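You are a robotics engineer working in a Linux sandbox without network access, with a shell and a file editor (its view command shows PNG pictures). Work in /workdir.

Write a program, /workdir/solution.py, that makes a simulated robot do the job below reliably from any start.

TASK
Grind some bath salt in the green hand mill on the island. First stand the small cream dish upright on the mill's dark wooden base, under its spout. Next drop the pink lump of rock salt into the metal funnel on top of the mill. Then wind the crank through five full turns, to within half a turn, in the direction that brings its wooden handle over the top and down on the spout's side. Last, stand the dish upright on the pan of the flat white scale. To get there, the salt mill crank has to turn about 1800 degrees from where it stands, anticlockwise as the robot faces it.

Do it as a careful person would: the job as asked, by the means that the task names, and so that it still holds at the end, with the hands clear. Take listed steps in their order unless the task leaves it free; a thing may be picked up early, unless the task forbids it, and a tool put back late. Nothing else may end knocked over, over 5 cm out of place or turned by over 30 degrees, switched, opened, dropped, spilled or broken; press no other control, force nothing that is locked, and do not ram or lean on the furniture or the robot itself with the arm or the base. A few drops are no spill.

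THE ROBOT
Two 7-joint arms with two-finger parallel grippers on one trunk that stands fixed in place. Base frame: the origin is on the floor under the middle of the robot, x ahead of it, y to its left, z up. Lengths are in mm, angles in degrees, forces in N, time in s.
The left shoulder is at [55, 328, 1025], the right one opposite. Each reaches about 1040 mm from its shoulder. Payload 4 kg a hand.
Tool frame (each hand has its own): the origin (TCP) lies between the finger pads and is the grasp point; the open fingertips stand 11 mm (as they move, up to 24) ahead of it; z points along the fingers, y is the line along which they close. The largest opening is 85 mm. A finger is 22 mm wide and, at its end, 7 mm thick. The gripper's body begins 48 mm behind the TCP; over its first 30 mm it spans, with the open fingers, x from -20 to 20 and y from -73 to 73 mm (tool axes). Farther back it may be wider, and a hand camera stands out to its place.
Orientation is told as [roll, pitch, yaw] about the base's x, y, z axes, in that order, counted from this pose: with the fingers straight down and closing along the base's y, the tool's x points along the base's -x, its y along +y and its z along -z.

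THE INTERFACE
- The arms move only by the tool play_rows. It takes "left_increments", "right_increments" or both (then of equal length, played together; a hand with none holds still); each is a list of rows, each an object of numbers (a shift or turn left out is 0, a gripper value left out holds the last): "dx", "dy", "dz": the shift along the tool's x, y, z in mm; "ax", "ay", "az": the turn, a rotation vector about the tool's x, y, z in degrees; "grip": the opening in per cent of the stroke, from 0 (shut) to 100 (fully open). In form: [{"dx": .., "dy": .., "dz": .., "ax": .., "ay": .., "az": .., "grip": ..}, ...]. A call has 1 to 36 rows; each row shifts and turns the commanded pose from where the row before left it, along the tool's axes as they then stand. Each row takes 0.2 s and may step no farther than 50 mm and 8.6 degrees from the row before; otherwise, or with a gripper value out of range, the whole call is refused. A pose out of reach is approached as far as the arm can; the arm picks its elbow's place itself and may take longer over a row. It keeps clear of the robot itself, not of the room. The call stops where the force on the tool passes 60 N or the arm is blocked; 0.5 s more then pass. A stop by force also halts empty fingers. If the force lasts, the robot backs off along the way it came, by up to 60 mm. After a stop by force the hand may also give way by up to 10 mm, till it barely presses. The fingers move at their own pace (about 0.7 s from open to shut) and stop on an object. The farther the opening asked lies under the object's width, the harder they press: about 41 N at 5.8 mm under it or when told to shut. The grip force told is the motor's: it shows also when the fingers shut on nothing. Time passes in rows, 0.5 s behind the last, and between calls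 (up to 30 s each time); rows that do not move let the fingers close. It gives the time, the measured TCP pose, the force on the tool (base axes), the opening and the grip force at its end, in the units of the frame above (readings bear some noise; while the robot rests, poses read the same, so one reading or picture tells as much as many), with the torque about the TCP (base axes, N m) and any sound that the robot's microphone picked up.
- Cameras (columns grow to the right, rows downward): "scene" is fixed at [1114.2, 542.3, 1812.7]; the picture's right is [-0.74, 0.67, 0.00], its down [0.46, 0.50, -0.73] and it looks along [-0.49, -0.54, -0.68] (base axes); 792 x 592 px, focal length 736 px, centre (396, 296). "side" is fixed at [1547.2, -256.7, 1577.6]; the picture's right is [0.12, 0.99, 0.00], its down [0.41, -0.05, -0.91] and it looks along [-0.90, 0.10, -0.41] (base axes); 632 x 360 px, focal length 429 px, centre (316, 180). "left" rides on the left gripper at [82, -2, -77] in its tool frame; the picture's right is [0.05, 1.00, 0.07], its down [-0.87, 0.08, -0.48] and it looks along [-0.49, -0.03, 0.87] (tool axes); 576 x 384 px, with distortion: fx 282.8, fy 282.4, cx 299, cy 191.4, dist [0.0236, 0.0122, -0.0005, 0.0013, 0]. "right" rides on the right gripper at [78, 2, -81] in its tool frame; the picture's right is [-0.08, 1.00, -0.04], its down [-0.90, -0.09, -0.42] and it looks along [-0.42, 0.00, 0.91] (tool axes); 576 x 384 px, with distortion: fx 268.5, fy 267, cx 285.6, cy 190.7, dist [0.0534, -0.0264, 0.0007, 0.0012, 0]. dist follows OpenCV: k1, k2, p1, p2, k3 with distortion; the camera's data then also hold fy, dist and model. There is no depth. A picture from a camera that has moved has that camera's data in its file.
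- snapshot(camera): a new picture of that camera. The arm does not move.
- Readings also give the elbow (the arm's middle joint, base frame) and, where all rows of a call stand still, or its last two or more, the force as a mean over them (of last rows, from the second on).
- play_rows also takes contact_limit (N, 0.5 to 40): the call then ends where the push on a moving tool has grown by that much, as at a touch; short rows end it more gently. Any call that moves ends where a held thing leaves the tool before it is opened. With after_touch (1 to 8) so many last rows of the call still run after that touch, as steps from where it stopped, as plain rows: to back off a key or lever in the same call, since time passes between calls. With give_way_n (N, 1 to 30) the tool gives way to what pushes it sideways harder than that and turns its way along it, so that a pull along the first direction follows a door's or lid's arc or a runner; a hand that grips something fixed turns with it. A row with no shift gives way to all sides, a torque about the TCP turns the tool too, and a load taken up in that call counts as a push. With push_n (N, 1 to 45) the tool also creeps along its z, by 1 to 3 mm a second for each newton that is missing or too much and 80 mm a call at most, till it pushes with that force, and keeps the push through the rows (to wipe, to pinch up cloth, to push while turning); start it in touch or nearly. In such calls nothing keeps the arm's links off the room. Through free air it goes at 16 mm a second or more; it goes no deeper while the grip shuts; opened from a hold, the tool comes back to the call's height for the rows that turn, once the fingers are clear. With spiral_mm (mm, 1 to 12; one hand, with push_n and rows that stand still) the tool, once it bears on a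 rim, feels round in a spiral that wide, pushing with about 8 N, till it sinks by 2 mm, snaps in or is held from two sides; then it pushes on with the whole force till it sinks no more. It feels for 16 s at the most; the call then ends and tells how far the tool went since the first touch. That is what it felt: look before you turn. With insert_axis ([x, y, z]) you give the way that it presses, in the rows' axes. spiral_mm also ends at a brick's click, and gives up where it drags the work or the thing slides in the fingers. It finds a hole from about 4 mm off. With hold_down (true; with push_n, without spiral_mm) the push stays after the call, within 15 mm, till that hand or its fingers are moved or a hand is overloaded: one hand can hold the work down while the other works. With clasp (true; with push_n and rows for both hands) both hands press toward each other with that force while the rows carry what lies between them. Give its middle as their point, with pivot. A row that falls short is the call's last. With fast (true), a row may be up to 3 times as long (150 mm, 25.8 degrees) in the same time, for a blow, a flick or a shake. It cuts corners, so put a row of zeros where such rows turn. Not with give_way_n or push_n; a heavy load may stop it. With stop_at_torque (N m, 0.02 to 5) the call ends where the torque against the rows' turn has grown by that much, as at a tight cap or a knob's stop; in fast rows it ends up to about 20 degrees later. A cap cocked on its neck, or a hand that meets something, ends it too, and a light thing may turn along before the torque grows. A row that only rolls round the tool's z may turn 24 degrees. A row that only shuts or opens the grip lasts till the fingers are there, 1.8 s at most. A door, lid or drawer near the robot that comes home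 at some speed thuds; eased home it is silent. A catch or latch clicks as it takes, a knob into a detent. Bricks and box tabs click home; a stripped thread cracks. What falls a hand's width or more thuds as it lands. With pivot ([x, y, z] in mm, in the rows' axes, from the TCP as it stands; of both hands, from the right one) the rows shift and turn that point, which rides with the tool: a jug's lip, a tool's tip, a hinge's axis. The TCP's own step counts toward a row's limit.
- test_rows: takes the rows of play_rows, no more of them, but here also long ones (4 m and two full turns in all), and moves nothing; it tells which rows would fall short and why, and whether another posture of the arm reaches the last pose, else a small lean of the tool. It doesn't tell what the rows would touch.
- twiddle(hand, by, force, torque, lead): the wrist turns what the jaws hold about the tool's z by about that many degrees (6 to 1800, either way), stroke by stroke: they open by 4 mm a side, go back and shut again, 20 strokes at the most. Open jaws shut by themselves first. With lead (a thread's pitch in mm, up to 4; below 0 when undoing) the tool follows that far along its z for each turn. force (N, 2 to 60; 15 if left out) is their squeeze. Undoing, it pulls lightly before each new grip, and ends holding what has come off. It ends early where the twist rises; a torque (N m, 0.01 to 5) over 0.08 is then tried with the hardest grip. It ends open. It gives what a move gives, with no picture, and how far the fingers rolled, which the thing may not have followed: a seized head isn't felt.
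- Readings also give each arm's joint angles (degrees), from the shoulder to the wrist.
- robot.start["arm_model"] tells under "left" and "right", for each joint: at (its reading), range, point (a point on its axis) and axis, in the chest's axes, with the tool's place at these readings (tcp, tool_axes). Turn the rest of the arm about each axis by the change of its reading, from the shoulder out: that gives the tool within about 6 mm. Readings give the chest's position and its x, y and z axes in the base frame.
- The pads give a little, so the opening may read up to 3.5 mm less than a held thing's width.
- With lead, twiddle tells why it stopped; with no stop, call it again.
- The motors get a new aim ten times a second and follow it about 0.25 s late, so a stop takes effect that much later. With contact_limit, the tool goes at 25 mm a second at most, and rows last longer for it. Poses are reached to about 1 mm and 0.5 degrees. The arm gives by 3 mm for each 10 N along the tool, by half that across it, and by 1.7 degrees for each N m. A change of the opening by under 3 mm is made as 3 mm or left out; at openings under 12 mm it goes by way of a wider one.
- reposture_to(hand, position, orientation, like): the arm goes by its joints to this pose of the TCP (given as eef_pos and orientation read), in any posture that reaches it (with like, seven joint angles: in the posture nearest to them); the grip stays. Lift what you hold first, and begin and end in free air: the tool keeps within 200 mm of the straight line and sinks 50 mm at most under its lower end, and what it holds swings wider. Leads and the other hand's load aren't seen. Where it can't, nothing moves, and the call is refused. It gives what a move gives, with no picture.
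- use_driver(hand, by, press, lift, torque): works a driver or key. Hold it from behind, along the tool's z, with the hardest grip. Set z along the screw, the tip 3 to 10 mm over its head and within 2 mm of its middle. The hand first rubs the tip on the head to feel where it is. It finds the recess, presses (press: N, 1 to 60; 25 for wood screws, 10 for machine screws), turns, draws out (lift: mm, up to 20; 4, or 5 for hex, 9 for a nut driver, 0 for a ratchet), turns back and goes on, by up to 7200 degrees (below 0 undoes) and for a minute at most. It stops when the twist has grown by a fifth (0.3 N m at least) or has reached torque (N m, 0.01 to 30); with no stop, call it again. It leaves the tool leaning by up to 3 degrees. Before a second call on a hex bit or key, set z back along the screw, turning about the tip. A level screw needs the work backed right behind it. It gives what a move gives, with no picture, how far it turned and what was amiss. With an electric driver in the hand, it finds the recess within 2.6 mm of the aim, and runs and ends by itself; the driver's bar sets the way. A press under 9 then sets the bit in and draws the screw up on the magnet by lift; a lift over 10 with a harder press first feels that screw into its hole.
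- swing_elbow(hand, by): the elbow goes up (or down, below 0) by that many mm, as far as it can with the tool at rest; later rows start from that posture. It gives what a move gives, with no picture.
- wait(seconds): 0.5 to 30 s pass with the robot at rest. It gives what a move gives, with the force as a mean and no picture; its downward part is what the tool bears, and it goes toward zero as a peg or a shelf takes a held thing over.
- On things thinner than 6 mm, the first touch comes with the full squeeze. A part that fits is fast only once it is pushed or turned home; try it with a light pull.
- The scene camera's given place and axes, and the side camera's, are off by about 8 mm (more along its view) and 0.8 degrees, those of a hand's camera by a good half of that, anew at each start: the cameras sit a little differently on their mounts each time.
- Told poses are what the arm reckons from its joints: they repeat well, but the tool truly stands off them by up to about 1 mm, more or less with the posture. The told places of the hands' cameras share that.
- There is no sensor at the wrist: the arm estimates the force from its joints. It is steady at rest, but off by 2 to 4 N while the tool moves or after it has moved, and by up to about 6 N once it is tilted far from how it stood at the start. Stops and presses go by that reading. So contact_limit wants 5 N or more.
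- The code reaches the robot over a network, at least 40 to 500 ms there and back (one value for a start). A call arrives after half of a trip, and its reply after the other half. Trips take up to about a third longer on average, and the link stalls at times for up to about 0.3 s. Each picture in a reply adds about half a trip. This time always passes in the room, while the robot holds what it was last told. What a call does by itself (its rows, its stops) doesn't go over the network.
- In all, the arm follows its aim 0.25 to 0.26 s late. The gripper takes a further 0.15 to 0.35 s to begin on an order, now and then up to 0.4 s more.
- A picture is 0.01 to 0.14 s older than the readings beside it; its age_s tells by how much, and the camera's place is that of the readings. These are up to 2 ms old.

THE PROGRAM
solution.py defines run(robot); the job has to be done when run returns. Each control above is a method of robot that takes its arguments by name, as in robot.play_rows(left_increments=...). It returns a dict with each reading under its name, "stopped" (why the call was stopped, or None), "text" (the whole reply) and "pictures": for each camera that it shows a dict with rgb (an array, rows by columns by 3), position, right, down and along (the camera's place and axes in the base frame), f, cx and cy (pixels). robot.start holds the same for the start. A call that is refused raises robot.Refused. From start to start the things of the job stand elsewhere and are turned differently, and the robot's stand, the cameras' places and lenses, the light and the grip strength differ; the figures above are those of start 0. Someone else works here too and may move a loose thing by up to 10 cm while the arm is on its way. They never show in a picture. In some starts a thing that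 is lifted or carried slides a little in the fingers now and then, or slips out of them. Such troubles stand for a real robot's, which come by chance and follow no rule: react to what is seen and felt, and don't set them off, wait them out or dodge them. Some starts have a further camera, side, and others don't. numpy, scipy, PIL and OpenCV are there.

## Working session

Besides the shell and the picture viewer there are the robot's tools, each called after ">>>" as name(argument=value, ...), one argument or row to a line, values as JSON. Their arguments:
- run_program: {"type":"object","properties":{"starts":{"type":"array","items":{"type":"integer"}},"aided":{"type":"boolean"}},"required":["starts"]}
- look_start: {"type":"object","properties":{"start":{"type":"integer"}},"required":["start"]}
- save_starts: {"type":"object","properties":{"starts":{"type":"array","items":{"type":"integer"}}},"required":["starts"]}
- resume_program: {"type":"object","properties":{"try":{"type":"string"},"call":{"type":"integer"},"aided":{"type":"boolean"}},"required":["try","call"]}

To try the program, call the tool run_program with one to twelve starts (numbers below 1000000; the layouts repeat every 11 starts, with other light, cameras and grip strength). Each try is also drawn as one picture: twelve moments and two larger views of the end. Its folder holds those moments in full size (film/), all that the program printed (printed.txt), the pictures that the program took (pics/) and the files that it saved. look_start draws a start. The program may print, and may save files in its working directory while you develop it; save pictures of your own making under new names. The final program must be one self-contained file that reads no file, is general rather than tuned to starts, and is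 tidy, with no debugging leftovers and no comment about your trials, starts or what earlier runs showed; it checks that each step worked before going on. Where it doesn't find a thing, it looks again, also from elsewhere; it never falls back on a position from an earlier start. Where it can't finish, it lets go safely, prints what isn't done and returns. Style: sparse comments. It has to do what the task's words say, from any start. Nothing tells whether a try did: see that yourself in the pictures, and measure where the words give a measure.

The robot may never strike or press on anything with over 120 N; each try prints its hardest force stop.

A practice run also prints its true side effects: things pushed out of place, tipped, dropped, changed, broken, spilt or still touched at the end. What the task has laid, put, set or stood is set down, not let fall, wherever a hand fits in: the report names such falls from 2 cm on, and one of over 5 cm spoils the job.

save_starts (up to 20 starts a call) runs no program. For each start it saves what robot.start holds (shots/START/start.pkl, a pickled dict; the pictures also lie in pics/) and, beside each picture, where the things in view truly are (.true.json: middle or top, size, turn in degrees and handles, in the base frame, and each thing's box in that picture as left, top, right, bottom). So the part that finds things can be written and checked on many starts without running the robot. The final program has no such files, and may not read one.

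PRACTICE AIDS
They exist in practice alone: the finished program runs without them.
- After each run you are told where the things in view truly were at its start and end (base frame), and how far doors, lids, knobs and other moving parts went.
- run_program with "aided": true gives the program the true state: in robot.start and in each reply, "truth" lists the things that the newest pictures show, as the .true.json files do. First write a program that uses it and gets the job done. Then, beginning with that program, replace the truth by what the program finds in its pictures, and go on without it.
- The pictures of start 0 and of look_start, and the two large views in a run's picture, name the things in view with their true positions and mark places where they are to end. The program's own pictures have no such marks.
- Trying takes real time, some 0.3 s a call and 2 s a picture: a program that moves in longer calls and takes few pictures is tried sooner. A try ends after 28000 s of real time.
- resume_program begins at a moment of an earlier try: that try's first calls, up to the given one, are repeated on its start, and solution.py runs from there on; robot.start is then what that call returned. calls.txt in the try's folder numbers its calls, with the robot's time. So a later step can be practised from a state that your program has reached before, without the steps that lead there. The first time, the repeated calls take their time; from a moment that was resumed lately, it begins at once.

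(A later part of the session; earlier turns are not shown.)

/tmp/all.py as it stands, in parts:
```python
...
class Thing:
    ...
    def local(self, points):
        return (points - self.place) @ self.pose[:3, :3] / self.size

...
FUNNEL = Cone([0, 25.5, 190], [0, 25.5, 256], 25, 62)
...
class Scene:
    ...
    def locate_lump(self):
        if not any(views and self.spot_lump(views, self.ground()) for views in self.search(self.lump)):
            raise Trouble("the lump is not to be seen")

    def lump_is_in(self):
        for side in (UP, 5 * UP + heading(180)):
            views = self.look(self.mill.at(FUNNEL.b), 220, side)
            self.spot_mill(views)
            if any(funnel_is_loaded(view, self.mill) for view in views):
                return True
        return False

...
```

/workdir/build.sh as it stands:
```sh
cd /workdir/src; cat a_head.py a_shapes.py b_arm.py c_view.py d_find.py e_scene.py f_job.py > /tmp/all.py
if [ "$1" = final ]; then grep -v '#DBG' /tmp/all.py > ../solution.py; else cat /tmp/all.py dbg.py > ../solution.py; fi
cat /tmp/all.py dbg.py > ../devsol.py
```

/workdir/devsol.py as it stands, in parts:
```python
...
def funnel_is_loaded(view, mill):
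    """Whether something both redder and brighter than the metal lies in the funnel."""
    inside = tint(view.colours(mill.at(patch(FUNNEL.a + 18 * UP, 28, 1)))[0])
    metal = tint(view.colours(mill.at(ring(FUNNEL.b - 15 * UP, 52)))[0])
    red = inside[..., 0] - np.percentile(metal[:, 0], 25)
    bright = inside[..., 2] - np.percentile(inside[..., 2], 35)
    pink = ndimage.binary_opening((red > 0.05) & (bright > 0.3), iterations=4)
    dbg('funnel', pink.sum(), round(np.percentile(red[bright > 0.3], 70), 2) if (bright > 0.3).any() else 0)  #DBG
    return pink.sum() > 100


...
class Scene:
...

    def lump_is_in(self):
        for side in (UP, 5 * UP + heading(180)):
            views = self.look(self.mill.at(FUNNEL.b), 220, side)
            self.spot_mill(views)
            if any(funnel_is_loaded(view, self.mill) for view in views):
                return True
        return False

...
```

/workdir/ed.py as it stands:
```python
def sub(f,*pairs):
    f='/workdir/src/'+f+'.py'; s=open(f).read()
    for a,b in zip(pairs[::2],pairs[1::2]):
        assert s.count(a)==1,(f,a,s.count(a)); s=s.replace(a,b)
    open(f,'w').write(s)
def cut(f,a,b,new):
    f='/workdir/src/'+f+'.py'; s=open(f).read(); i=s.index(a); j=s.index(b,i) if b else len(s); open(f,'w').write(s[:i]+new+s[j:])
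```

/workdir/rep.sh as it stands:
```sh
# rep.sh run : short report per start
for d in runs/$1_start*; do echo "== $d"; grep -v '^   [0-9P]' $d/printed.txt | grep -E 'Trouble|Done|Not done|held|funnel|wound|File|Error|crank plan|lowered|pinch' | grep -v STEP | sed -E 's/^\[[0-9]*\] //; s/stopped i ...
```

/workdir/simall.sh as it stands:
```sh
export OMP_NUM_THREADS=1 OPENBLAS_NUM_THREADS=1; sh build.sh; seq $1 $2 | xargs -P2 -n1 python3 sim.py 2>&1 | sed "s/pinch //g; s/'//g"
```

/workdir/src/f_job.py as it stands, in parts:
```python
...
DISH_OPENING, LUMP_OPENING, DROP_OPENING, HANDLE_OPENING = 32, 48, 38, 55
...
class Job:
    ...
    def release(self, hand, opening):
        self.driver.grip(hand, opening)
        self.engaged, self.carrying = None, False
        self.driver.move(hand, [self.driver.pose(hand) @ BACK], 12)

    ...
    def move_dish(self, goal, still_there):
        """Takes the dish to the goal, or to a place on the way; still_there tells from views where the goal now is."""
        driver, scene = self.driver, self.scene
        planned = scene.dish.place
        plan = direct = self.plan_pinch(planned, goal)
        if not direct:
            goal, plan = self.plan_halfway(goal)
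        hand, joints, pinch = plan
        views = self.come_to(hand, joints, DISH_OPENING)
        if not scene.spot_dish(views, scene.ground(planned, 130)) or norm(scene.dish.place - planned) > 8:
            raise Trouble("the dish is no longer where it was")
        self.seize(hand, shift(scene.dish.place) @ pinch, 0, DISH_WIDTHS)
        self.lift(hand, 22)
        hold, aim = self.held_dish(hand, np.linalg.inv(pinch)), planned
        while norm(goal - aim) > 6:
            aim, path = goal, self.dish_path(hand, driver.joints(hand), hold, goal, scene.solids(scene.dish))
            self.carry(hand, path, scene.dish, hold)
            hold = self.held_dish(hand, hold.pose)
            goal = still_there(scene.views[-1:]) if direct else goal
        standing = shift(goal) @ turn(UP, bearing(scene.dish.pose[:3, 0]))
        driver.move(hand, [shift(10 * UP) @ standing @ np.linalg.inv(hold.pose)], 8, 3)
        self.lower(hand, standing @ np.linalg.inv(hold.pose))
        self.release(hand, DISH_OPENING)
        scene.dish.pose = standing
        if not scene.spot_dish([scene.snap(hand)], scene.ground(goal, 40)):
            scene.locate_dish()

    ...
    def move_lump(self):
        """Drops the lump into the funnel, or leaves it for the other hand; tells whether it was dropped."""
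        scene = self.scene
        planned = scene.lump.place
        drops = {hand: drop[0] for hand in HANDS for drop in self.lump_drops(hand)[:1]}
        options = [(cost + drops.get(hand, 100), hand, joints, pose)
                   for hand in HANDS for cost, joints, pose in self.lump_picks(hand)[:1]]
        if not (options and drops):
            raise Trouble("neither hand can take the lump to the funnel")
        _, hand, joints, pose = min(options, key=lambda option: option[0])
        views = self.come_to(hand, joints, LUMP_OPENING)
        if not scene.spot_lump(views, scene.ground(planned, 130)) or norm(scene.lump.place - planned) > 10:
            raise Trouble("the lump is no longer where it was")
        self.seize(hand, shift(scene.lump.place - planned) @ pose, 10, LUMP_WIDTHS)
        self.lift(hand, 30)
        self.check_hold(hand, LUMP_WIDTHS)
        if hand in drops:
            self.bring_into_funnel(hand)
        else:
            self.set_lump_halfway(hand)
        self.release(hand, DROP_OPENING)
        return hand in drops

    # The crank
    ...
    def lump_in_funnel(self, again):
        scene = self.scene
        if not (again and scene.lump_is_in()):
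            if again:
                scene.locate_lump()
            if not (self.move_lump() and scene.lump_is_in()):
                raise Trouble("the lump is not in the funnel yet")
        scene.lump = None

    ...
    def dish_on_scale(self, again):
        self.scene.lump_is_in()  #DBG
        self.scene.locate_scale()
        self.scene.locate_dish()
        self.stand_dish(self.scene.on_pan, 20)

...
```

View /workdir/v/a.png

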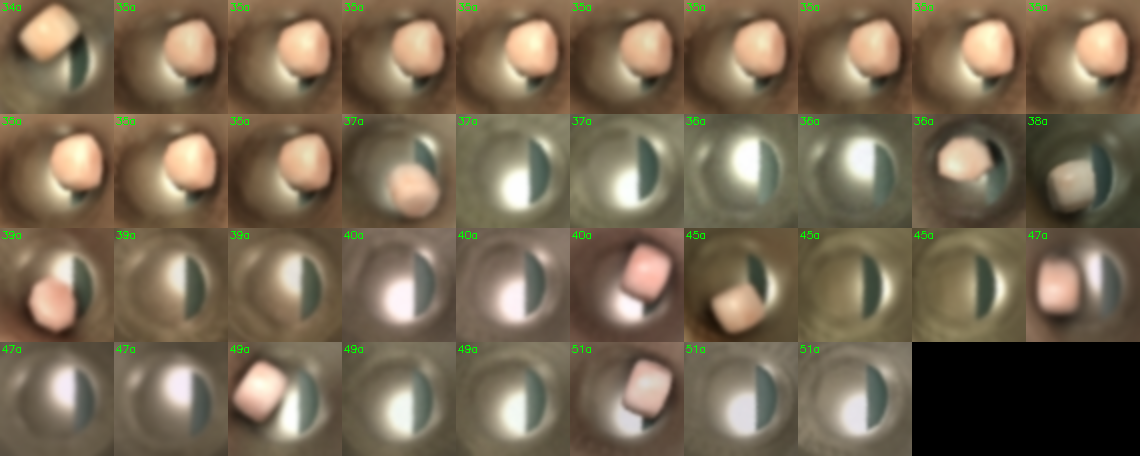

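```bash
cd /workdir && export OMP_NUM_THREADS=1 OPENBLAS_NUM_THREADS=1; python3 - <<'E'
from ed import *
sub('d_find','(red > 0.05) & (bright > 0.3), iterations=4)','(red > 0.025) & (bright > 0.3), iterations=4)','pink.sum() > 100','pink.sum() > 80')
sub('e_scene','''    def lump_is_in(self):
''','''    def lump_is_in(self):
        if self.mill.local(self.lump.place)[2] < FUNNEL.a[2]:
            return False
''')
sub('f_job','''        """Drops the lump into the funnel, or leaves it for the other hand; tells whether it was dropped."""''','''        """Drops the lump into the funnel, or leaves it for the other hand."""''',
'''        self.release(hand, DROP_OPENING)
        return hand in drops
''','''        self.release(hand, DROP_OPENING)
''','''        if not (again and scene.lump_is_in()):
            if again:
                scene.locate_lump()
            if not (self.move_lump() and scene.lump_is_in()):
''','''        if not scene.lump_is_in():
            if again:
                scene.locate_lump()
            self.move_lump()
            if not scene.lump_is_in():
''','''        self.scene.lump_is_in()  #DBG
''','')
E
sh simall.sh 0 3 | cut -c1-150
```

```text
1 cpu 12 {gap: 5.3, fall: [(dL, 9), (lL, 237), (dL, 11)]} [left 7.3 lean 32, left 10.0 lean 46]
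0 cpu 13 {gap: 6.9, fall: [(dL, 9), (lL, 224), (dR, 11)]} [left 7.1 lean 32, right 10.7 lean 46]
2 cpu 12 {gap: 5.0, fall: [(dR, 9), (lR, 227), (dR, 11)]} [right 7.9 lean 32, right 8.5 lean 32]
3 cpu 14 {gap: 7.3, fall: [(dR, 9), (lR, 227), (dR, 11)]} [right 8.6 lean 32, right 9.1 lean 32]
```

>>> run_program(
  starts=[41,42,43,44,46,48,50,52,53,54,55,56],
)

```text
start 41: the program ran to its end; ended at 461 s after 246 calls; force stops 0; side effects: none; picture: runs/017_start41/film.png
truly, at the start (base frame, mm): salt dish middle [523.0, -93.0, 917.0], turned -31.0 degrees; stand under the mill's chute top [580.0, 238.0, 912.0], turned -133.0 degrees; rock salt lump middle [508.0, 42.0, 906.0], turned 177.0 degrees; salt mill middle [612.0, 208.0, 1025.0], turned -133.0 degrees; salt mill crank middle [573.0, 109.0, 1124.0], turned to 0.0 degrees (shut 0.0, open 360.0); herb scale pan top [990.0, -316.0, 914.0], turned -45.0 degrees; shea butter block middle [706.0, 444.0, 911.0], turned -179.0 degrees; shea butter block middle [748.0, 401.0, 911.0], turned 163.0 degrees; granite pestle middle [753.0, -304.0, 914.0], turned 133.0 degrees
truly, at the end (base frame, mm): salt dish middle [991.0, -315.0, 935.0], turned -39.0 degrees; stand under the mill's chute top [580.0, 237.0, 912.0], turned -134.0 degrees; rock salt lump middle [-48632.0, 9016.0, -100004.0], turned -48.0 degrees; salt mill middle [611.0, 208.0, 1025.0], turned -134.0 degrees; salt mill crank middle [574.0, 107.0, 1124.0], turned to 1798.2 degrees (shut 0.0, open 360.0); herb scale pan top [990.0, -316.0, 914.0], turned -45.0 degrees
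truly, parts that move: salt mill crank turns from 0 (shut) to 360 (open) degrees: 0 at the start, 0 to 1798.2 on the way, 1798.2 at the end; herb scale tare button slides from 0 (shut) to 2 (open) mm: -0 at the start, -0 to -0 on the way, -0 at the end; salt drawer slides from 0 (shut) to 274 (open) mm: 0 at the start, 0 to 0 on the way, 0 at the end; sachets drawer slides from 0 (shut) to 274 (open) mm: 0 at the start, 0 to 0 on the way, 0 at the end; labels drawer slides from 0 (shut) to 274 (open) mm: -0 at the start, -0 to -0 on the way, -0 at the end

start 42: the program ran to its end; ended at 605 s after 278 calls; force stops 0; side effects: none; picture: runs/017_start42/film.png
truly, at the start (base frame, mm): salt dish middle [561.0, -20.0, 928.0], turned -90.0 degrees; stand under the mill's chute top [843.0, 5.0, 924.0], turned -173.0 degrees; rock salt lump middle [555.0, -315.0, 918.0], turned 130.0 degrees; salt mill middle [848.0, -37.0, 1036.0], turned -173.0 degrees; salt mill crank middle [754.0, -88.0, 1135.0], turned to 0.0 degrees (shut 0.0, open 360.0); herb scale pan top [732.0, -698.0, 926.0], turned -91.0 degrees; granite pestle middle [576.0, -519.0, 925.0], turned 87.0 degrees; resin tear middle [750.0, -276.0, 921.0], turned 168.0 degrees
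truly, at the end (base frame, mm): salt dish middle [731.0, -695.0, 946.0], turned -99.0 degrees; stand under the mill's chute top [843.0, 5.0, 924.0], turned -173.0 degrees; rock salt lump middle [-27014.0, 41469.0, -99993.0], turned 37.0 degrees; salt mill middle [848.0, -37.0, 1036.0], turned -173.0 degrees; salt mill crank middle [754.0, -91.0, 1135.0], turned to 1798.0 degrees (shut 0.0, open 360.0); herb scale pan top [732.0, -698.0, 926.0], turned -91.0 degrees
truly, parts that move: salt mill crank turns from 0 (shut) to 360 (open) degrees: 0 at the start, 0 to 1798 on the way, 1798 at the end; herb scale tare button slides from 0 (shut) to 2 (open) mm: -0 at the start, -0 to -0 on the way, -0 at the end; sachets drawer slides from 0 (shut) to 274 (open) mm: 0 at the start, 0 to 0 on the way, 0 at the end; labels drawer slides from 0 (shut) to 274 (open) mm: -0 at the start, -0 to -0 on the way, -0 at the end; salt drawer slides from 0 (shut) to 274 (open) mm: 0 at the start, 0 to 0 on the way, 0 at the end; sealer arm turns from 0 (shut) to 20 (open) degrees: -0 at the start, -0 to -0 on the way, -0 at the end

start 43: the program ran to its end; ended at 494 s after 240 calls; force stops 0; side effects: none; picture: runs/017_start43/film.png
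truly, at the start (base frame, mm): salt dish middle [646.0, 292.0, 925.0], turned -96.0 degrees; stand under the mill's chute top [565.0, 458.0, 920.0], turned -87.0 degrees; rock salt lump middle [641.0, 197.0, 914.0], turned 62.0 degrees; salt mill middle [608.0, 460.0, 1033.0], turned -87.0 degrees; salt mill crank middle [652.0, 363.0, 1132.0], turned to 0.0 degrees (shut 0.0, open 360.0); herb scale pan top [726.0, -262.0, 922.0], turned -85.0 degrees; herb scale tare button middle [627.0, -325.0, 924.0], slid to -0.0 (shut 0.0, open 2.0); open tea sachet middle [588.0, -484.0, 910.0]; granite pestle middle [552.0, -99.0, 922.0], turned 93.0 degrees; open bath salt sachet middle [595.0, -563.0, 910.0]; herb scale middle [708.0, -263.0, 913.0], turned -85.0 degrees; open foot soak sachet middle [601.0, -643.0, 910.0]; resin tear middle [736.0, 193.0, 917.0], turned 105.0 degrees
truly, at the end (base frame, mm): salt dish middle [725.0, -265.0, 943.0], turned -93.0 degrees; stand under the mill's chute top [566.0, 458.0, 920.0], turned -87.0 degrees; rock salt lump middle [-31138.0, 38911.0, -99995.0], turned 56.0 degrees; salt mill middle [609.0, 460.0, 1033.0], turned -87.0 degrees; salt mill crank middle [654.0, 364.0, 1132.0], turned to 1800.7 degrees (shut 0.0, open 360.0); herb scale pan top [726.0, -262.0, 922.0], turned -85.0 degrees
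truly, parts that move: salt mill crank turns from 0 (shut) to 360 (open) degrees: 0 at the start, -0.9 to 1800.7 on the way, 1800.7 at the end; herb scale tare button slides from 0 (shut) to 2 (open) mm: -0 at the start, -0 to -0 on the way, -0 at the end; sealer arm turns from 0 (shut) to 20 (open) degrees: -0 at the start, -0 to -0 on the way, -0 at the end; sachets drawer slides from 0 (shut) to 274 (open) mm: 0 at the start, 0 to 0 on the way, 0 at the end

start 44: the program ran to its end; ended at 481 s after 250 calls; force stops 0; side effects: none; picture: runs/017_start44/film.png
truly, at the start (base frame, mm): salt dish middle [604.0, -116.0, 917.0], turned 88.0 degrees; stand under the mill's chute top [638.0, 258.0, 912.0], turned -167.0 degrees; rock salt lump middle [744.0, -172.0, 906.0], turned 101.0 degrees; salt mill middle [648.0, 216.0, 1024.0], turned -167.0 degrees; salt mill crank middle [560.0, 155.0, 1123.0], turned to 0.0 degrees (shut 0.0, open 360.0); herb scale pan top [814.0, -489.0, 914.0], turned -85.0 degrees; granite pestle middle [640.0, -327.0, 914.0], turned 93.0 degrees
truly, at the end (base frame, mm): salt dish middle [813.0, -490.0, 935.0], turned 82.0 degrees; stand under the mill's chute top [638.0, 257.0, 912.0], turned -168.0 degrees; rock salt lump middle [-31093.0, 38634.0, -100003.0], turned 116.0 degrees; salt mill middle [647.0, 215.0, 1024.0], turned -168.0 degrees; salt mill crank middle [559.0, 154.0, 1123.0], turned to 1799.5 degrees (shut 0.0, open 360.0); herb scale pan top [814.0, -489.0, 914.0], turned -85.0 degrees
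truly, parts that move: salt mill crank turns from 0 (shut) to 360 (open) degrees: 0 at the start, -0.3 to 1799.5 on the way, 1799.5 at the end; herb scale tare button slides from 0 (shut) to 2 (open) mm: -0 at the start, -0 to -0 on the way, -0 at the end; sachets drawer slides from 0 (shut) to 274 (open) mm: 0 at the start, 0 to 0 on the way, 0 at the end; salt drawer slides from 0 (shut) to 274 (open) mm: 0 at the start, 0 to 0 on the way, 0 at the end; labels drawer slides from 0 (shut) to 274 (open) mm: -0 at the start, -0 to -0 on the way, -0 at the end

start 46: the program ran to its end; ended at 532 s after 290 calls; force stops 0; side effects: none; picture: runs/017_start46/film.png
truly, at the start (base frame, mm): salt dish middle [543.0, -305.0, 912.0], turned 116.0 degrees; stand under the mill's chute top [687.0, -93.0, 907.0], turned -145.0 degrees; rock salt lump middle [463.0, -487.0, 901.0], turned -137.0 degrees; salt mill middle [711.0, -128.0, 1020.0], turned -145.0 degrees; salt mill crank middle [653.0, -217.0, 1119.0], turned to 0.0 degrees (shut 0.0, open 360.0); herb scale pan top [231.0, -739.0, 909.0], turned -139.0 degrees; granite pestle middle [258.0, -503.0, 909.0], turned 39.0 degrees; resin tear middle [569.0, -449.0, 904.0], turned 95.0 degrees; resin tear middle [550.0, -493.0, 904.0], turned 90.0 degrees; resin tear middle [530.0, -536.0, 904.0], turned 121.0 degrees; lump tray middle [572.0, -503.0, 900.0], turned -115.0 degrees; granite mortar middle [404.0, -618.0, 927.0], turned 41.0 degrees
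truly, at the end (base frame, mm): salt dish middle [231.0, -739.0, 930.0], turned 120.0 degrees; stand under the mill's chute top [689.0, -104.0, 907.0], turned -140.0 degrees; rock salt lump middle [12668.0, 48187.0, -100009.0], turned -84.0 degrees; salt mill middle [717.0, -137.0, 1020.0], turned -140.0 degrees; salt mill crank middle [667.0, -231.0, 1119.0], turned to 1799.7 degrees (shut 0.0, open 360.0); herb scale pan top [231.0, -739.0, 909.0], turned -139.0 degrees; granite mortar middle [404.0, -618.0, 927.0], turned 41.0 degrees; granite pestle middle [258.0, -503.0, 909.0], turned 39.0 degrees
truly, parts that move: salt mill crank turns from 0 (shut) to 360 (open) degrees: 0 at the start, -0.8 to 1799.7 on the way, 1799.7 at the end; herb scale tare button slides from 0 (shut) to 2 (open) mm: -0 at the start, -0 to -0 on the way, -0 at the end; sachets drawer slides from 0 (shut) to 274 (open) mm: 0 at the start, 0 to 0 on the way, 0 at the end; salt drawer slides from 0 (shut) to 274 (open) mm: 0 at the start, 0 to 0 on the way, 0 at the end; labels drawer slides from 0 (shut) to 274 (open) mm: -0 at the start, -0 to -0 on the way, -0 at the end; sealer arm turns from 0 (shut) to 20 (open) degrees: -0 at the start, -0 to -0 on the way, -0 at the end

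start 48: the program ran to its end; ended at 413 s after 239 calls; force stops 0; side effects: none; picture: runs/017_start48/film.png
truly, at the start (base frame, mm): salt dish middle [565.0, 166.0, 920.0], turned 81.0 degrees; stand under the mill's chute top [632.0, 383.0, 916.0], turned -66.0 degrees; rock salt lump middle [593.0, 57.0, 910.0], turned 111.0 degrees; salt mill middle [671.0, 401.0, 1028.0], turned -66.0 degrees; salt mill crank middle [748.0, 327.0, 1127.0], turned to 0.0 degrees (shut 0.0, open 360.0); herb scale pan top [724.0, -311.0, 918.0], turned -92.0 degrees; herb scale tare button middle [618.0, -363.0, 919.0], slid to -0.0 (shut 0.0, open 2.0); open tea sachet middle [563.0, -516.0, 905.0]; granite pestle middle [570.0, -130.0, 917.0], turned 86.0 degrees; open bath salt sachet middle [560.0, -596.0, 905.0]; herb scale middle [706.0, -311.0, 909.0], turned -92.0 degrees; open foot soak sachet middle [557.0, -676.0, 905.0]
truly, at the end (base frame, mm): salt dish middle [722.0, -310.0, 938.0], turned 46.0 degrees; stand under the mill's chute top [632.0, 383.0, 916.0], turned -66.0 degrees; rock salt lump middle [-26560.0, 42173.0, -99993.0], turned 16.0 degrees; salt mill middle [671.0, 401.0, 1028.0], turned -66.0 degrees; salt mill crank middle [751.0, 328.0, 1127.0], turned to 1798.3 degrees (shut 0.0, open 360.0); herb scale pan top [724.0, -311.0, 918.0], turned -92.0 degrees
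truly, parts that move: salt mill crank turns from 0 (shut) to 360 (open) degrees: 0 at the start, 0 to 1798.3 on the way, 1798.3 at the end; herb scale tare button slides from 0 (shut) to 2 (open) mm: -0 at the start, -0 to -0 on the way, -0 at the end; sachets drawer slides from 0 (shut) to 274 (open) mm: 0 at the start, 0 to 0 on the way, 0 at the end; labels drawer slides from 0 (shut) to 274 (open) mm: -0 at the start, -0 to -0 on the way, -0 at the end; sealer arm turns from 0 (shut) to 20 (open) degrees: -0 at the start, -0 to -0 on the way, -0 at the end

start 50: the program ran to its end; ended at 560 s after 252 calls; force stops 0; side effects: none; picture: runs/017_start50/film.png
truly, at the start (base frame, mm): salt dish middle [824.0, -6.0, 914.0], turned -180.0 degrees; stand under the mill's chute top [746.0, 271.0, 909.0], turned -167.0 degrees; rock salt lump middle [765.0, -174.0, 903.0], turned 180.0 degrees; salt mill middle [756.0, 229.0, 1021.0], turned -167.0 degrees; salt mill crank middle [669.0, 167.0, 1120.0], turned to 0.0 degrees (shut 0.0, open 360.0); herb scale pan top [907.0, -514.0, 911.0], turned -89.0 degrees; granite pestle middle [745.0, -340.0, 911.0], turned 89.0 degrees
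truly, at the end (base frame, mm): salt dish middle [904.0, -511.0, 932.0], turned 155.0 degrees; stand under the mill's chute top [746.0, 271.0, 909.0], turned -167.0 degrees; rock salt lump middle [-28150.0, 40764.0, -100000.0], turned -132.0 degrees; salt mill middle [756.0, 229.0, 1021.0], turned -167.0 degrees; salt mill crank middle [669.0, 168.0, 1120.0], turned to 1799.9 degrees (shut 0.0, open 360.0); herb scale pan top [907.0, -514.0, 911.0], turned -89.0 degrees
truly, parts that move: salt mill crank turns from 0 (shut) to 360 (open) degrees: 0 at the start, 0 to 1799.9 on the way, 1799.9 at the end; herb scale tare button slides from 0 (shut) to 2 (open) mm: -0 at the start, -0 to -0 on the way, -0 at the end; salt drawer slides from 0 (shut) to 274 (open) mm: 0 at the start, 0 to 0 on the way, 0 at the end; sachets drawer slides from 0 (shut) to 274 (open) mm: 0 at the start, 0 to 0 on the way, 0 at the end; labels drawer slides from 0 (shut) to 274 (open) mm: -0 at the start, -0 to -0 on the way, -0 at the end

start 52: the program ran to its end; ended at 512 s after 238 calls; force stops 0; side effects: none; picture: runs/017_start52/film.png
truly, at the start (base frame, mm): salt dish middle [523.0, -93.0, 917.0], turned -31.0 degrees; stand under the mill's chute top [580.0, 238.0, 912.0], turned -133.0 degrees; rock salt lump middle [508.0, 42.0, 906.0], turned 177.0 degrees; salt mill middle [612.0, 208.0, 1025.0], turned -133.0 degrees; salt mill crank middle [573.0, 109.0, 1124.0], turned to 0.0 degrees (shut 0.0, open 360.0); herb scale pan top [990.0, -316.0, 914.0], turned -45.0 degrees; shea butter block middle [706.0, 444.0, 911.0], turned -179.0 degrees; shea butter block middle [748.0, 401.0, 911.0], turned 163.0 degrees; granite pestle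 middle [753.0, -304.0, 914.0], turned 133.0 degrees
truly, at the end (base frame, mm): salt dish middle [988.0, -316.0, 935.0], turned -43.0 degrees; stand under the mill's chute top [580.0, 237.0, 912.0], turned -133.0 degrees; rock salt lump middle [-48630.0, 9015.0, -100003.0], turned -37.0 degrees; salt mill middle [611.0, 207.0, 1025.0], turned -133.0 degrees; salt mill crank middle [574.0, 106.0, 1124.0], turned to 1798.0 degrees (shut 0.0, open 360.0); herb scale pan top [990.0, -316.0, 914.0], turned -45.0 degrees
truly, parts that move: salt mill crank turns from 0 (shut) to 360 (open) degrees: 0 at the start, 0 to 1798 on the way, 1798 at the end; herb scale tare button slides from 0 (shut) to 2 (open) mm: -0 at the start, -0 to -0 on the way, -0 at the end; salt drawer slides from 0 (shut) to 274 (open) mm: 0 at the start, 0 to 0 on the way, 0 at the end; sachets drawer slides from 0 (shut) to 274 (open) mm: 0 at the start, 0 to 0 on the way, 0 at the end; labels drawer slides from 0 (shut) to 274 (open) mm: -0 at the start, -0 to -0 on the way, -0 at the end

start 53: the program ran to its end; ended at 546 s after 246 calls; force stops 0; side effects: none; picture: runs/017_start53/film.png
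truly, at the start (base frame, mm): salt dish middle [561.0, -20.0, 928.0], turned -90.0 degrees; stand under the mill's chute top [843.0, 5.0, 924.0], turned -173.0 degrees; rock salt lump middle [555.0, -315.0, 918.0], turned 130.0 degrees; salt mill middle [848.0, -37.0, 1036.0], turned -173.0 degrees; salt mill crank middle [754.0, -88.0, 1135.0], turned to 0.0 degrees (shut 0.0, open 360.0); herb scale pan top [732.0, -698.0, 926.0], turned -91.0 degrees; granite pestle middle [576.0, -519.0, 925.0], turned 87.0 degrees; resin tear middle [750.0, -276.0, 921.0], turned 168.0 degrees
truly, at the end (base frame, mm): salt dish middle [733.0, -697.0, 946.0], turned -111.0 degrees; stand under the mill's chute top [843.0, 5.0, 924.0], turned -173.0 degrees; rock salt lump middle [-27029.0, 41481.0, -99993.0], turned 64.0 degrees; salt mill middle [848.0, -37.0, 1036.0], turned -173.0 degrees; salt mill crank middle [754.0, -91.0, 1135.0], turned to 1798.0 degrees (shut 0.0, open 360.0); herb scale pan top [732.0, -698.0, 926.0], turned -91.0 degrees
truly, parts that move: salt mill crank turns from 0 (shut) to 360 (open) degrees: 0 at the start, -0.5 to 1798 on the way, 1798 at the end; herb scale tare button slides from 0 (shut) to 2 (open) mm: -0 at the start, -0 to -0 on the way, -0 at the end; sachets drawer slides from 0 (shut) to 274 (open) mm: 0 at the start, 0 to 0 on the way, 0 at the end; labels drawer slides from 0 (shut) to 274 (open) mm: -0 at the start, -0 to -0 on the way, -0 at the end; sealer arm turns from 0 (shut) to 20 (open) degrees: -0 at the start, -0 to -0 on the way, -0 at the end

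start 54: the program ran to its end; ended at 448 s after 240 calls; force stops 0; side effects: none; picture: runs/017_start54/film.png
truly, at the start (base frame, mm): salt dish middle [646.0, 292.0, 925.0], turned -96.0 degrees; stand under the mill's chute top [565.0, 458.0, 920.0], turned -87.0 degrees; rock salt lump middle [641.0, 197.0, 914.0], turned 62.0 degrees; salt mill middle [608.0, 460.0, 1033.0], turned -87.0 degrees; salt mill crank middle [652.0, 363.0, 1132.0], turned to 0.0 degrees (shut 0.0, open 360.0); herb scale pan top [726.0, -262.0, 922.0], turned -85.0 degrees; herb scale tare button middle [627.0, -325.0, 924.0], slid to -0.0 (shut 0.0, open 2.0); open tea sachet middle [588.0, -484.0, 910.0]; granite pestle middle [552.0, -99.0, 922.0], turned 93.0 degrees; open bath salt sachet middle [595.0, -563.0, 910.0]; herb scale middle [708.0, -263.0, 913.0], turned -85.0 degrees; open foot soak sachet middle [601.0, -643.0, 910.0]; resin tear middle [736.0, 193.0, 917.0], turned 105.0 degrees
truly, at the end (base frame, mm): salt dish middle [725.0, -263.0, 943.0], turned -94.0 degrees; stand under the mill's chute top [568.0, 458.0, 920.0], turned -86.0 degrees; rock salt lump middle [-31127.0, 38896.0, -99995.0], turned 17.0 degrees; salt mill middle [611.0, 461.0, 1033.0], turned -86.0 degrees; salt mill crank middle [658.0, 365.0, 1132.0], turned to 1799.5 degrees (shut 0.0, open 360.0); herb scale pan top [726.0, -262.0, 922.0], turned -85.0 degrees
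truly, parts that move: salt mill crank turns from 0 (shut) to 360 (open) degrees: 0 at the start, -0.1 to 1799.5 on the way, 1799.5 at the end; herb scale tare button slides from 0 (shut) to 2 (open) mm: -0 at the start, -0 to -0 on the way, -0 at the end; sachets drawer slides from 0 (shut) to 274 (open) mm: 0 at the start, 0 to 0 on the way, 0 at the end; sealer arm turns from 0 (shut) to 20 (open) degrees: -0 at the start, -0 to -0 on the way, -0 at the end

start 55: the program ran to its end; ended at 541 s after 240 calls; force stops 0; side effects: none; picture: runs/017_start55/film.png
truly, at the start (base frame, mm): salt dish middle [604.0, -116.0, 917.0], turned 88.0 degrees; stand under the mill's chute top [638.0, 258.0, 912.0], turned -167.0 degrees; rock salt lump middle [744.0, -172.0, 906.0], turned 101.0 degrees; salt mill middle [648.0, 216.0, 1024.0], turned -167.0 degrees; salt mill crank middle [560.0, 155.0, 1123.0], turned to 0.0 degrees (shut 0.0, open 360.0); herb scale pan top [814.0, -489.0, 914.0], turned -85.0 degrees; granite pestle middle [640.0, -327.0, 914.0], turned 93.0 degrees
truly, at the end (base frame, mm): salt dish middle [813.0, -488.0, 935.0], turned 85.0 degrees; stand under the mill's chute top [638.0, 258.0, 912.0], turned -168.0 degrees; rock salt lump middle [-31093.0, 38632.0, -100003.0], turned 101.0 degrees; salt mill middle [647.0, 216.0, 1024.0], turned -168.0 degrees; salt mill crank middle [559.0, 154.0, 1123.0], turned to 1798.2 degrees (shut 0.0, open 360.0); herb scale pan top [814.0, -489.0, 914.0], turned -85.0 degrees
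truly, parts that move: salt mill crank turns from 0 (shut) to 360 (open) degrees: 0 at the start, -0.4 to 1798.2 on the way, 1798.2 at the end; herb scale tare button slides from 0 (shut) to 2 (open) mm: -0 at the start, -0 to -0 on the way, -0 at the end; salt drawer slides from 0 (shut) to 274 (open) mm: 0 at the start, 0 to 0 on the way, 0 at the end; sachets drawer slides from 0 (shut) to 274 (open) mm: 0 at the start, 0 to 0 on the way, 0 at the end; labels drawer slides from 0 (shut) to 274 (open) mm: -0 at the start, -0 to -0 on the way, -0 at the end; sealer arm turns from 0 (shut) to 20 (open) degrees: -0 at the start, -0 to -0 on the way, -0 at the end

start 56: the program ran to its end; ended at 598 s after 251 calls; force stops 0; side effects: none; picture: runs/017_start56/film.png
truly, at the start (base frame, mm): salt dish middle [522.0, 144.0, 923.0], turned -163.0 degrees; stand under the mill's chute top [697.0, 527.0, 918.0], turned -101.0 degrees; rock salt lump middle [528.0, 238.0, 912.0], turned 41.0 degrees; salt mill middle [739.0, 519.0, 1031.0], turned -101.0 degrees; salt mill crank middle [759.0, 414.0, 1130.0], turned to 0.0 degrees (shut 0.0, open 360.0); herb scale pan top [737.0, -226.0, 920.0], turned -84.0 degrees; open tea sachet middle [603.0, -450.0, 908.0]; herb scale tare button middle [639.0, -291.0, 921.0], slid to -0.0 (shut 0.0, open 2.0); open bath salt sachet middle [611.0, -530.0, 908.0]; granite pestle middle [560.0, -67.0, 920.0], turned 94.0 degrees; herb scale middle [719.0, -228.0, 911.0], turned -84.0 degrees; open foot soak sachet middle [619.0, -609.0, 908.0]; resin tear middle [733.0, 240.0, 915.0], turned 122.0 degrees; resin tear middle [736.0, 193.0, 915.0], turned 117.0 degrees
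truly, at the end (base frame, mm): salt dish middle [733.0, -226.0, 941.0], turned -178.0 degrees; stand under the mill's chute top [695.0, 529.0, 918.0], turned -103.0 degrees; salt mill middle [737.0, 519.0, 1031.0], turned -103.0 degrees; salt mill crank middle [748.0, 415.0, 1129.0], turned to 1804.3 degrees (shut 0.0, open 360.0); herb scale pan top [737.0, -226.0, 920.0], turned -84.0 degrees
truly, parts that move: salt mill crank turns from 0 (shut) to 360 (open) degrees: 0 at the start, 0 to 1804.4 on the way, 1804.3 at the end; herb scale tare button slides from 0 (shut) to 2 (open) mm: -0 at the start, -0 to -0 on the way, -0 at the end; sealer arm turns from 0 (shut) to 20 (open) degrees: -0 at the start, -0 to -0 on the way, -0 at the end; sachets drawer slides from 0 (shut) to 274 (open) mm: 0 at the start, 0 to 0 on the way, 0 at the end; salt drawer slides from 0 (shut) to 274 (open) mm: 0 at the start, 0 to 0 on the way, 0 at the end
```

```bash
cd /workdir; sh rep.sh 017 900 | grep -v '^$' | sed -E 's/(left|right) \[[^]]*\];//g; s/pinch //g; s/ lean [0-9]+//g; s/is no longer where it was/moved/g; s/Trouble: the //g; s/runs.017_start//' | paste - -
```

```text
== 41	left 6.9;h 0.55 tilt 2.3;h 0.67 tilt 5.8;low -2.8 T;funnel 476 0.11;wound 0;wound 1798;right 12.3;h 0.57 tilt 1.4;h 0.48 tilt 13.5;right arm stopped (out of reach).;Done.;
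== 42	left 9.1;h 0.6 tilt 0.8;h 0.63 tilt 1.3;low 0.1 T;funnel 649 0.11;wound 0;right hand does not hold what it should.;wound 339;wound 1797;right 10.5;h 0.6 tilt 1.2;h 0.36 tilt 4.9;low -3.2 T;Done.;
== 43	left 7.1;h 0.7 tilt 1.4;h 0.66 tilt 2.8;low 0.5 T;funnel 366 0.11;wound 0;wound 1800;left 10.3;h 0.63 tilt 1.4;h 0.39 tilt 7.0;low -0. T;Done.;
== 44	left 7.1;h 0.63 tilt 2.0;h 0.49 tilt 1.0;low -2.2 T;funnel 500 0.11;wound 0;wound 1799;right 10.4;h 0.56 tilt 1.4;h 0.27 tilt 2.0;low -0.8 T;Done.;
== 46	right 7.9;dish moved.;right 7.7;h 0.66 tilt 1.6;h 0.54 tilt 1.0;low -0.4 T;funnel 406 0.12;wound 0;right hand does not hold what it should.;wound 567;right hand does not hold what it should.;wound 964;wound 1799;right 8.2;h 0.61 tilt 0.8;h 0.45 tilt 3.3;low -1.1 T;Done.;
== 48	left 6.9;h 0.61 tilt 0.9;h 0.66 tilt 0.1;low -1.5 T;funnel 396 0.11;wound 0;wound 1798;right 11.1;h 0.55 tilt 1.7;h 0.39 tilt 5.9;low -0.3 T;Done.;
== 50	left 8.7;h 0.63 tilt 0.5;h 0.57 tilt 0.3;low 0. T;funnel 526 0.09;wound 0;wound 1800;right 13.2;h 0.64 tilt 2.8;h 0.57 tilt 0.9;low -1.3 T;Done.;
== 52	left 6.9;h 0.63 tilt 1.6;h 0.69 tilt 4.7;low -1.4 T;funnel 508 0.14;wound 0;wound 1798;right 12.4;h 0.58 tilt 0.9;h 0.43 tilt 2.3;low -3.3 None;Done.;
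== 53	left 9.1;h 0.64 tilt 1.4;h 0.71 tilt 1.3;low -1.6 T;funnel 456 0.13;wound 0;wound 1797;right 10.4;h 0.6 tilt 1.3;h 0.31 tilt 6.7;low 1.6 T;Done.;
== 54	left 7.1;h 0.67 tilt 3.2;h 0.62 tilt 4.5;low -0.9 T;funnel 474 0.13;wound 0;wound 1799;left 10.2;h 0.66 tilt 1.8;h 0.54 tilt 9.6;low 0.7 T;Done.;
== 55	left 7.1;h 0.64 tilt 2.0;h 0.55 tilt 1.3;low -1.4 T;funnel 482 0.13;wound 0;wound 1798;right 10.4;h 0.56 tilt 2.6;h 0.45 tilt 0.9;low 1. T;Done.;
== 56	left 7.3;h 0.63 tilt 1.1;h 0.59 tilt 1.2;low -0.9 T;funnel 455 0.12;wound 0;wound 1803;left 10.0;h 0.62 tilt 1.3;h 0.46 tilt 0.7;low 1.7 T;Done.;
```

View /workdir/runs/017_start46/film.png

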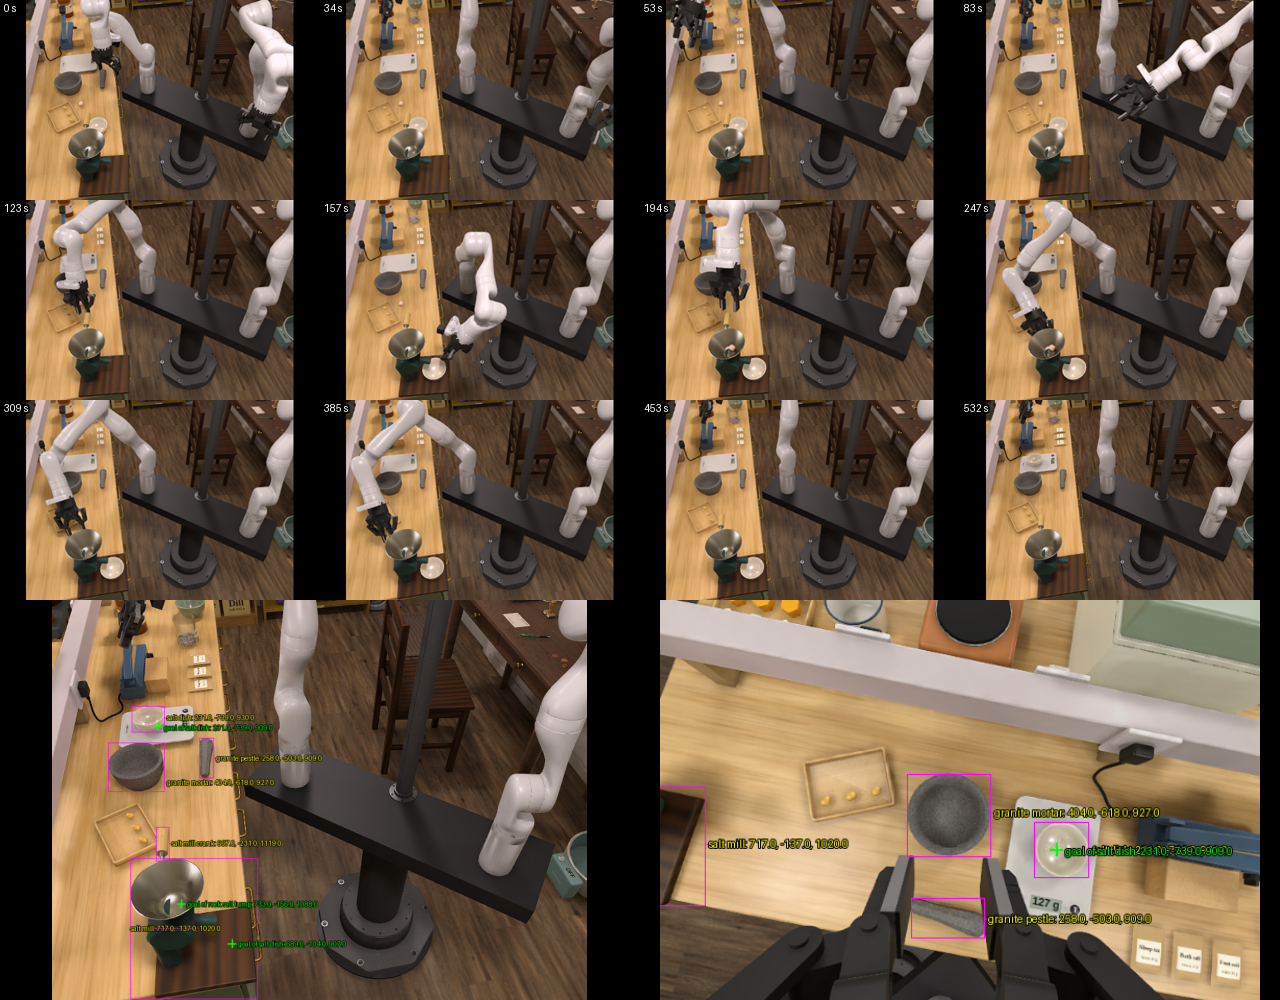

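```bash
cd /workdir && for s in 42 46; do grep 'crank plan' runs/017_start$s/printed.txt | head -2;  n=$(grep -n 'does not hold' runs/017_start$s/printed.txt | head -1| cut -d: -f1); sed -n $((n-14)),$((n))p runs/017_start$s/printed.txt | sed -E 's/ q \[[^]]*\]//; s/^\[[0-9]*\] +//' | cut -c1-150; done; grep -E 'stroke|give|Trouble|wound' runs/017_start46/printed.txt | sed -E 's/^\[[0-9]*\] +//; s/give //' | tr '\n' ';' | sed 's/  */ /g' | cut -c1-1300; echo; n=$(grep -n 'Trouble' runs/017_start41/printed.txt | head -1| cut -d: -f1); sed -n $((n-8)),$((n+5))p runs/017_start41/printed.txt | cut -c1-420
```

```text
[19] crank plan left [(6.7, 30.0, 75.0, 180.0, 12.0, 0.0)]
[19] crank plan right [(5.6, 50.0, 30.0, 0.0, 12.0, 0.0)]
   297.1 R 3 [725.0, -178.3, 1050.4] F [3.4, 4.6, -1.8] w 22.0 5.9  
give [ 1.   1.  -3.6]
   298.1 R 2 [724.9, -176.9, 1075.2] F [0.9, -2.7, -5.1] w 22.0 5.5  
give [1.  2.2 0.5]
   299.2 R 2 [724.3, -170.6, 1101.2] F [-0.7, -5.4, -3.8] w 22.0 6.2  
give [0.8 2.  1.8]
   300.3 R 2 [722.9, -159.1, 1125.3] F [0.5, -5.5, -1.6] w 22.0 6.4  
stroke 310 100 2.4
give [0.9 2.1 2.7]
   301.4 R 2 [721.4, -143.4, 1144.9] F [-0.6, -4.1, -1.0] w 22.0 6.0  
give [0.5 1.6 2.7]
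   302.5 R 2 [718.9, -122.2, 1161.3] F [0.0, -3.4, -1.4] w 21.6 5.0  
give [0.5 1.4 2.8]
   303.6 R 2 [715.2, -95.5, 1169.8] F [1.3, 0.1, -0.2] w 19.1 0.1 stopped in row 2 (right hand): the held thing left the tool; the commanded pose is n
Trouble: the right hand does not hold what it should.
[21] crank plan left [(6.7, 30.0, 75.0, 180.0, 12.0, 0.0)]
[21] crank plan right [(5.3, 40.0, -30.0, 0.0, 12.0, 0.0)]
   266.4 R 2 [569.9, -162.5, 1057.9] F [-4.0, 4.7, 3.5] w 22.0 3.3  
give [-0.4  1.9  4. ]
   268.0 R 2 [565.7, -156.7, 1029.9] F [-4.3, 5.8, 2.3] w 24.1 3.4  
give [-0.2  1.4  6.6]
   269.0 R 2 [564.6, -155.6, 1003.3] F [-7.8, 5.7, 1.6] w 24.1 3.7  
stroke 475 145 0
   271.2 R 3 [563.4, -154.6, 1003.1] F [-1.3, 0.8, 0.6] w 26.3 0.0  
   273.8 R 7 [643.3, -267.8, 963.3] F [-2.1, 2.3, 3.2] w 27.4 2.3  
stroke 565 235 0
   276.1 R 3 [643.4, -267.3, 963.7] F [-3.5, 0.8, 2.8] w 23.0 20.0  
give [-0.8  1.  -2.8]
   277.1 R 2 [655.7, -283.7, 970.9] F [1.9, 2.7, -10.9] w 22.7 19.2  
give [-1.5  6.8  5.2]
   278.3 R 2 [667.9, -303.0, 995.3] F [0.6, 0.1, 0.3] w 19.1 0.0 stopped in row 2 (right hand): the held thing left the tool; the commanded pose is no
Trouble: the right hand does not hold what it should.
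Trouble: the dish is no longer where it was.;wound 0.0;stroke 25 55 0;[ 0.6 1.2 -4. ];[-0.1 0.2 0.6];[-0.2 0.7 1.8];stroke 70 100 -2.6;[-0.5 -0. 3.5];[-0.5 -0.6 4. ];[-0.5 0.2 3.8];stroke 115 145 0;stroke 205 235 0;[-0. 0.3 -2. ];[-0.1 1.3 0.9];[-0.6 1.3 1. ];stroke 250 100 1.7;[-0. 1.5 1.4];[-0.2 0.6 2.1];[0. 1.2 1.2];stroke 295 145 0;stroke 385 235 0;[-0.2 -0.1 -3.9];[-0.5 0.1 0.4];[-0.2 -1. 0.9];stroke 430 100 -1.2;[0. 0. 0.];[-0.4 1.9 4. ];[-0.2 1.4 6.6];stroke 475 145 0;stroke 565 235 0;[-0.8 1. -2.8];[-1.5 6.8 5.2];Trouble: the right hand does not hold what it should.;wound 567.9672478740392;stroke 580 55 0;[-1.6 2.2 -4.2];[-1.1 1.3 0.3];[-1.1 0.6 0.9];stroke 625 100 -0.9;[-0.8 -0.6 1.5];[-0.6 -0.7 1.3];[-0.6 -1. 1.7];stroke 670 145 0;stroke 760 235 0;[ 1.3 0. -2.4];[0.3 0.9 0.8];[ 0.1 -0.6 1.3];stroke 805 100 -1.8;[-0.3 0.9 1.7];[-0.1 1.3 1.9];[-0.5 0.8 1.1];stroke 850 145 0;stroke 940 235 0;[-1.1 2.6 -3.7];[-0.2 1.4 0.4];[-0.2 0.5 0.6];Trouble: the right hand does not hold what it should.;wound 964.664419306995;[ 0.5 0.3 -1.7];[ 0.5 1.7 -0.3];[0.6 0.7 0.1];stroke 985 100 -1.8;[ 0.4 1.6 -0.2];[0.4 0.7 0.1];[ 0.7 0.8 -0.2];stroke 1030 145 0;stroke 1120 235 0;[ 0.5 -0.2 -2.6];[0.3 0.3 0.8];[ 0.7 -0.1 1.6];stroke 1165 100 -1.3;[0.5 0.2 1. ];[0.7 0.5 1.3];[ 0.7 -0.6 1.1];strok

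   PIC 28 right achieve/dish_on_scale/stand_dish/move_dish/held_dish
[24] held 0.57 [-2.1 -2.2 -1.2] tilt 1.4
   429.4 R 36 [804.7, -284.7, 1037.5] F [1.0, -1.5, -3.1] w 4.8 41.2 q [-35, 52, -66, 75, 54, 34, 5]  
   433.2 R 12 [960.3, -282.1, 978.6] F [1.0, -2.7, -2.0] w 4.8 41.3 q [-15, 72, -65, 32, 53, 46, 23]  
   PIC 29 right achieve/dish_on_scale/stand_dish/move_dish/held_dish
[25] held 0.48 [ 8.   3.8 -3.3] tilt 13.5
[25] again 0.61 [-0.3 -0.7  0. ]
   436.4 R 5 [959.7, -280.2, 975.1] F [-0.5, -1.7, -1.3] w 4.8 41.4 q [-1, 76, -64, 3, 52, 65, 35]  {'right hand out of reach, approached as far as the arm can': 'row 4 (row 4: joint 4 at its end (1 is at the shoulder); short by 2.0 mm and 3.0 degrees)'}
Trouble: the right arm stopped (out of reach).
   439.0 R 31 [960.1, -280.6, 961.5] F [-0.7, -2.3, -0.9] w 4.8 41.6 q [-5, 75, -63, 12, 53, 60, 31] stopped in row 10 (right hand): the force on the tool changed by as much as was asked; the commanded pose now lies on the row's line, as far along as the tool got {'stopped in row 10 (right hand)': "the force on the tool changed by as much as was asked; the commanded pose now lies on the row's line, as far along as th
   441.6 R 3 [960.2, -280.7, 960.4] F [0.2, -2.0, -1.1] w 30.8 0.1 q [-5, 75, -63, 11, 52, 61, 32]  
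   443.4 R 5 [926.1, -291.0, 1002.5] F [1.4, -3.2, -0.4] w 30.8 0.1 q [-13, 67, -62, 29, 52, 58, 23]  
[25] STEP dish_on_scale 1
   445.6 R 6 [832.6, -301.4, 1092.5] F [1.9, -2.1, -0.3] w 30.8 0.2 q [-15, 46, -48, 55, 52, 55, -16]  
```

```bash
cd /workdir && cat > gf.sh <<'E'
# grip force per pinch during winding
for d in runs/$1_start*; do echo -n "${d##*start}: "; awk '/crank plan right/{f=1} /Trouble/&&f{printf "X "} f&&/ [LR] 2 /{for(i=1;i<=NF;i++) if($i=="w") {v=int($(i+2)+.5); if(!n||v<lo)lo=v; if(!n||v>hi)hi=v; n++}} f&&n&&/ [LR] 3 /{printf "%d-%d ",lo,hi; n=0} /dish_on_scale/{exit}' $d/printed.txt; echo; done
E
sh gf.sh 017; for s in 42 46; do echo == $s; awk '/crank plan right/{f=1} f&&/ w /{for(i=1;i<=NF;i++) if($i=="w") printf "%s/%s ", $(i+1), int($(i+2))} /wound [1-9]/{exit}' runs/017_start$s/printed.txt | cut -c1-700; echo; done
```

```text
41: 17-20 17-18 16-20 17-18 16-20 17-18 15-21 21-22 17-20 17-19 
42: 4-5 X 0-6 5-5 4-4 3-6 5-6 5-6 4-5 4-5 5-6 5-6 
43: 16-17 16-21 20-22 16-21 17-19 19-20 17-19 16-21 21-22 16-20 17-22 
44: 15-21 16-18 16-21 21-22 16-21 21-23 18-21 17-21 17-21 17-19 
46: 3-4 5-6 2-4 X 0-19 20-20 4-4 X 0-5 5-6 18-20 5-5 5-6 5-5 
48: 18-19 17-18 18-19 17-18 18-20 17-18 18-19 17-19 18-20 16-18 18-19 
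50: 17-19 18-19 17-18 18-18 17-19 18-19 17-18 18-20 17-18 18-19 18-19 
52: 19-20 20-21 18-21 20-22 18-20 21-21 18-20 21-22 20-21 20-21 
53: 5-6 6-7 4-6 6-6 5-6 5-6 5-6 4-5 6-6 5-6 
54: 20-20 18-19 19-21 17-19 19-21 19-20 19-21 19-20 20-21 18-20 19-21 
55: 18-20 19-21 18-19 19-21 18-19 19-20 18-19 19-21 18-20 19-21 
56: 5-6 5-5 4-5 3-5 5-6 4-5 4-5 3-4 3-5 5-6 3-4 
== 42
55.1/0 85.3/0 85.3/0 55.1/0 55.1/0 55.1/0 22.0/21 26.3/0 26.6/0 22.0/4 22.0/4 22.0/4 22.0/4 22.0/4 21.6/3 21.6/3 26.3/0 27.4/1 22.0/5 22.0/5 22.0/6 22.0/6 22.0/6 21.6/5 19.1/0 45.4/0 45.4/0 45.4/0 85.3/0 85.3/0 

== 46
55.1/0 55.1/0 55.1/0 55.1/0 22.0/20 26.3/0 27.4/2 22.0/4 21.6/4 21.6/3 21.2/3 21.2/4 21.2/3 21.2/4 25.9/0 27.4/2 21.6/5 22.0/4 22.0/5 22.0/5 22.0/5 22.0/5 22.0/5 25.9/0 26.6/2 22.0/4 21.6/3 21.6/3 21.2/2 22.0/3 24.1/3 24.1/3 26.3/0 27.4/2 23.0/20 22.7/19 19.1/0 45.4/0 45.4/0 45.4/0 45.4/0 85.3/0 85.3/0 45.4/0 85.3/0 
```

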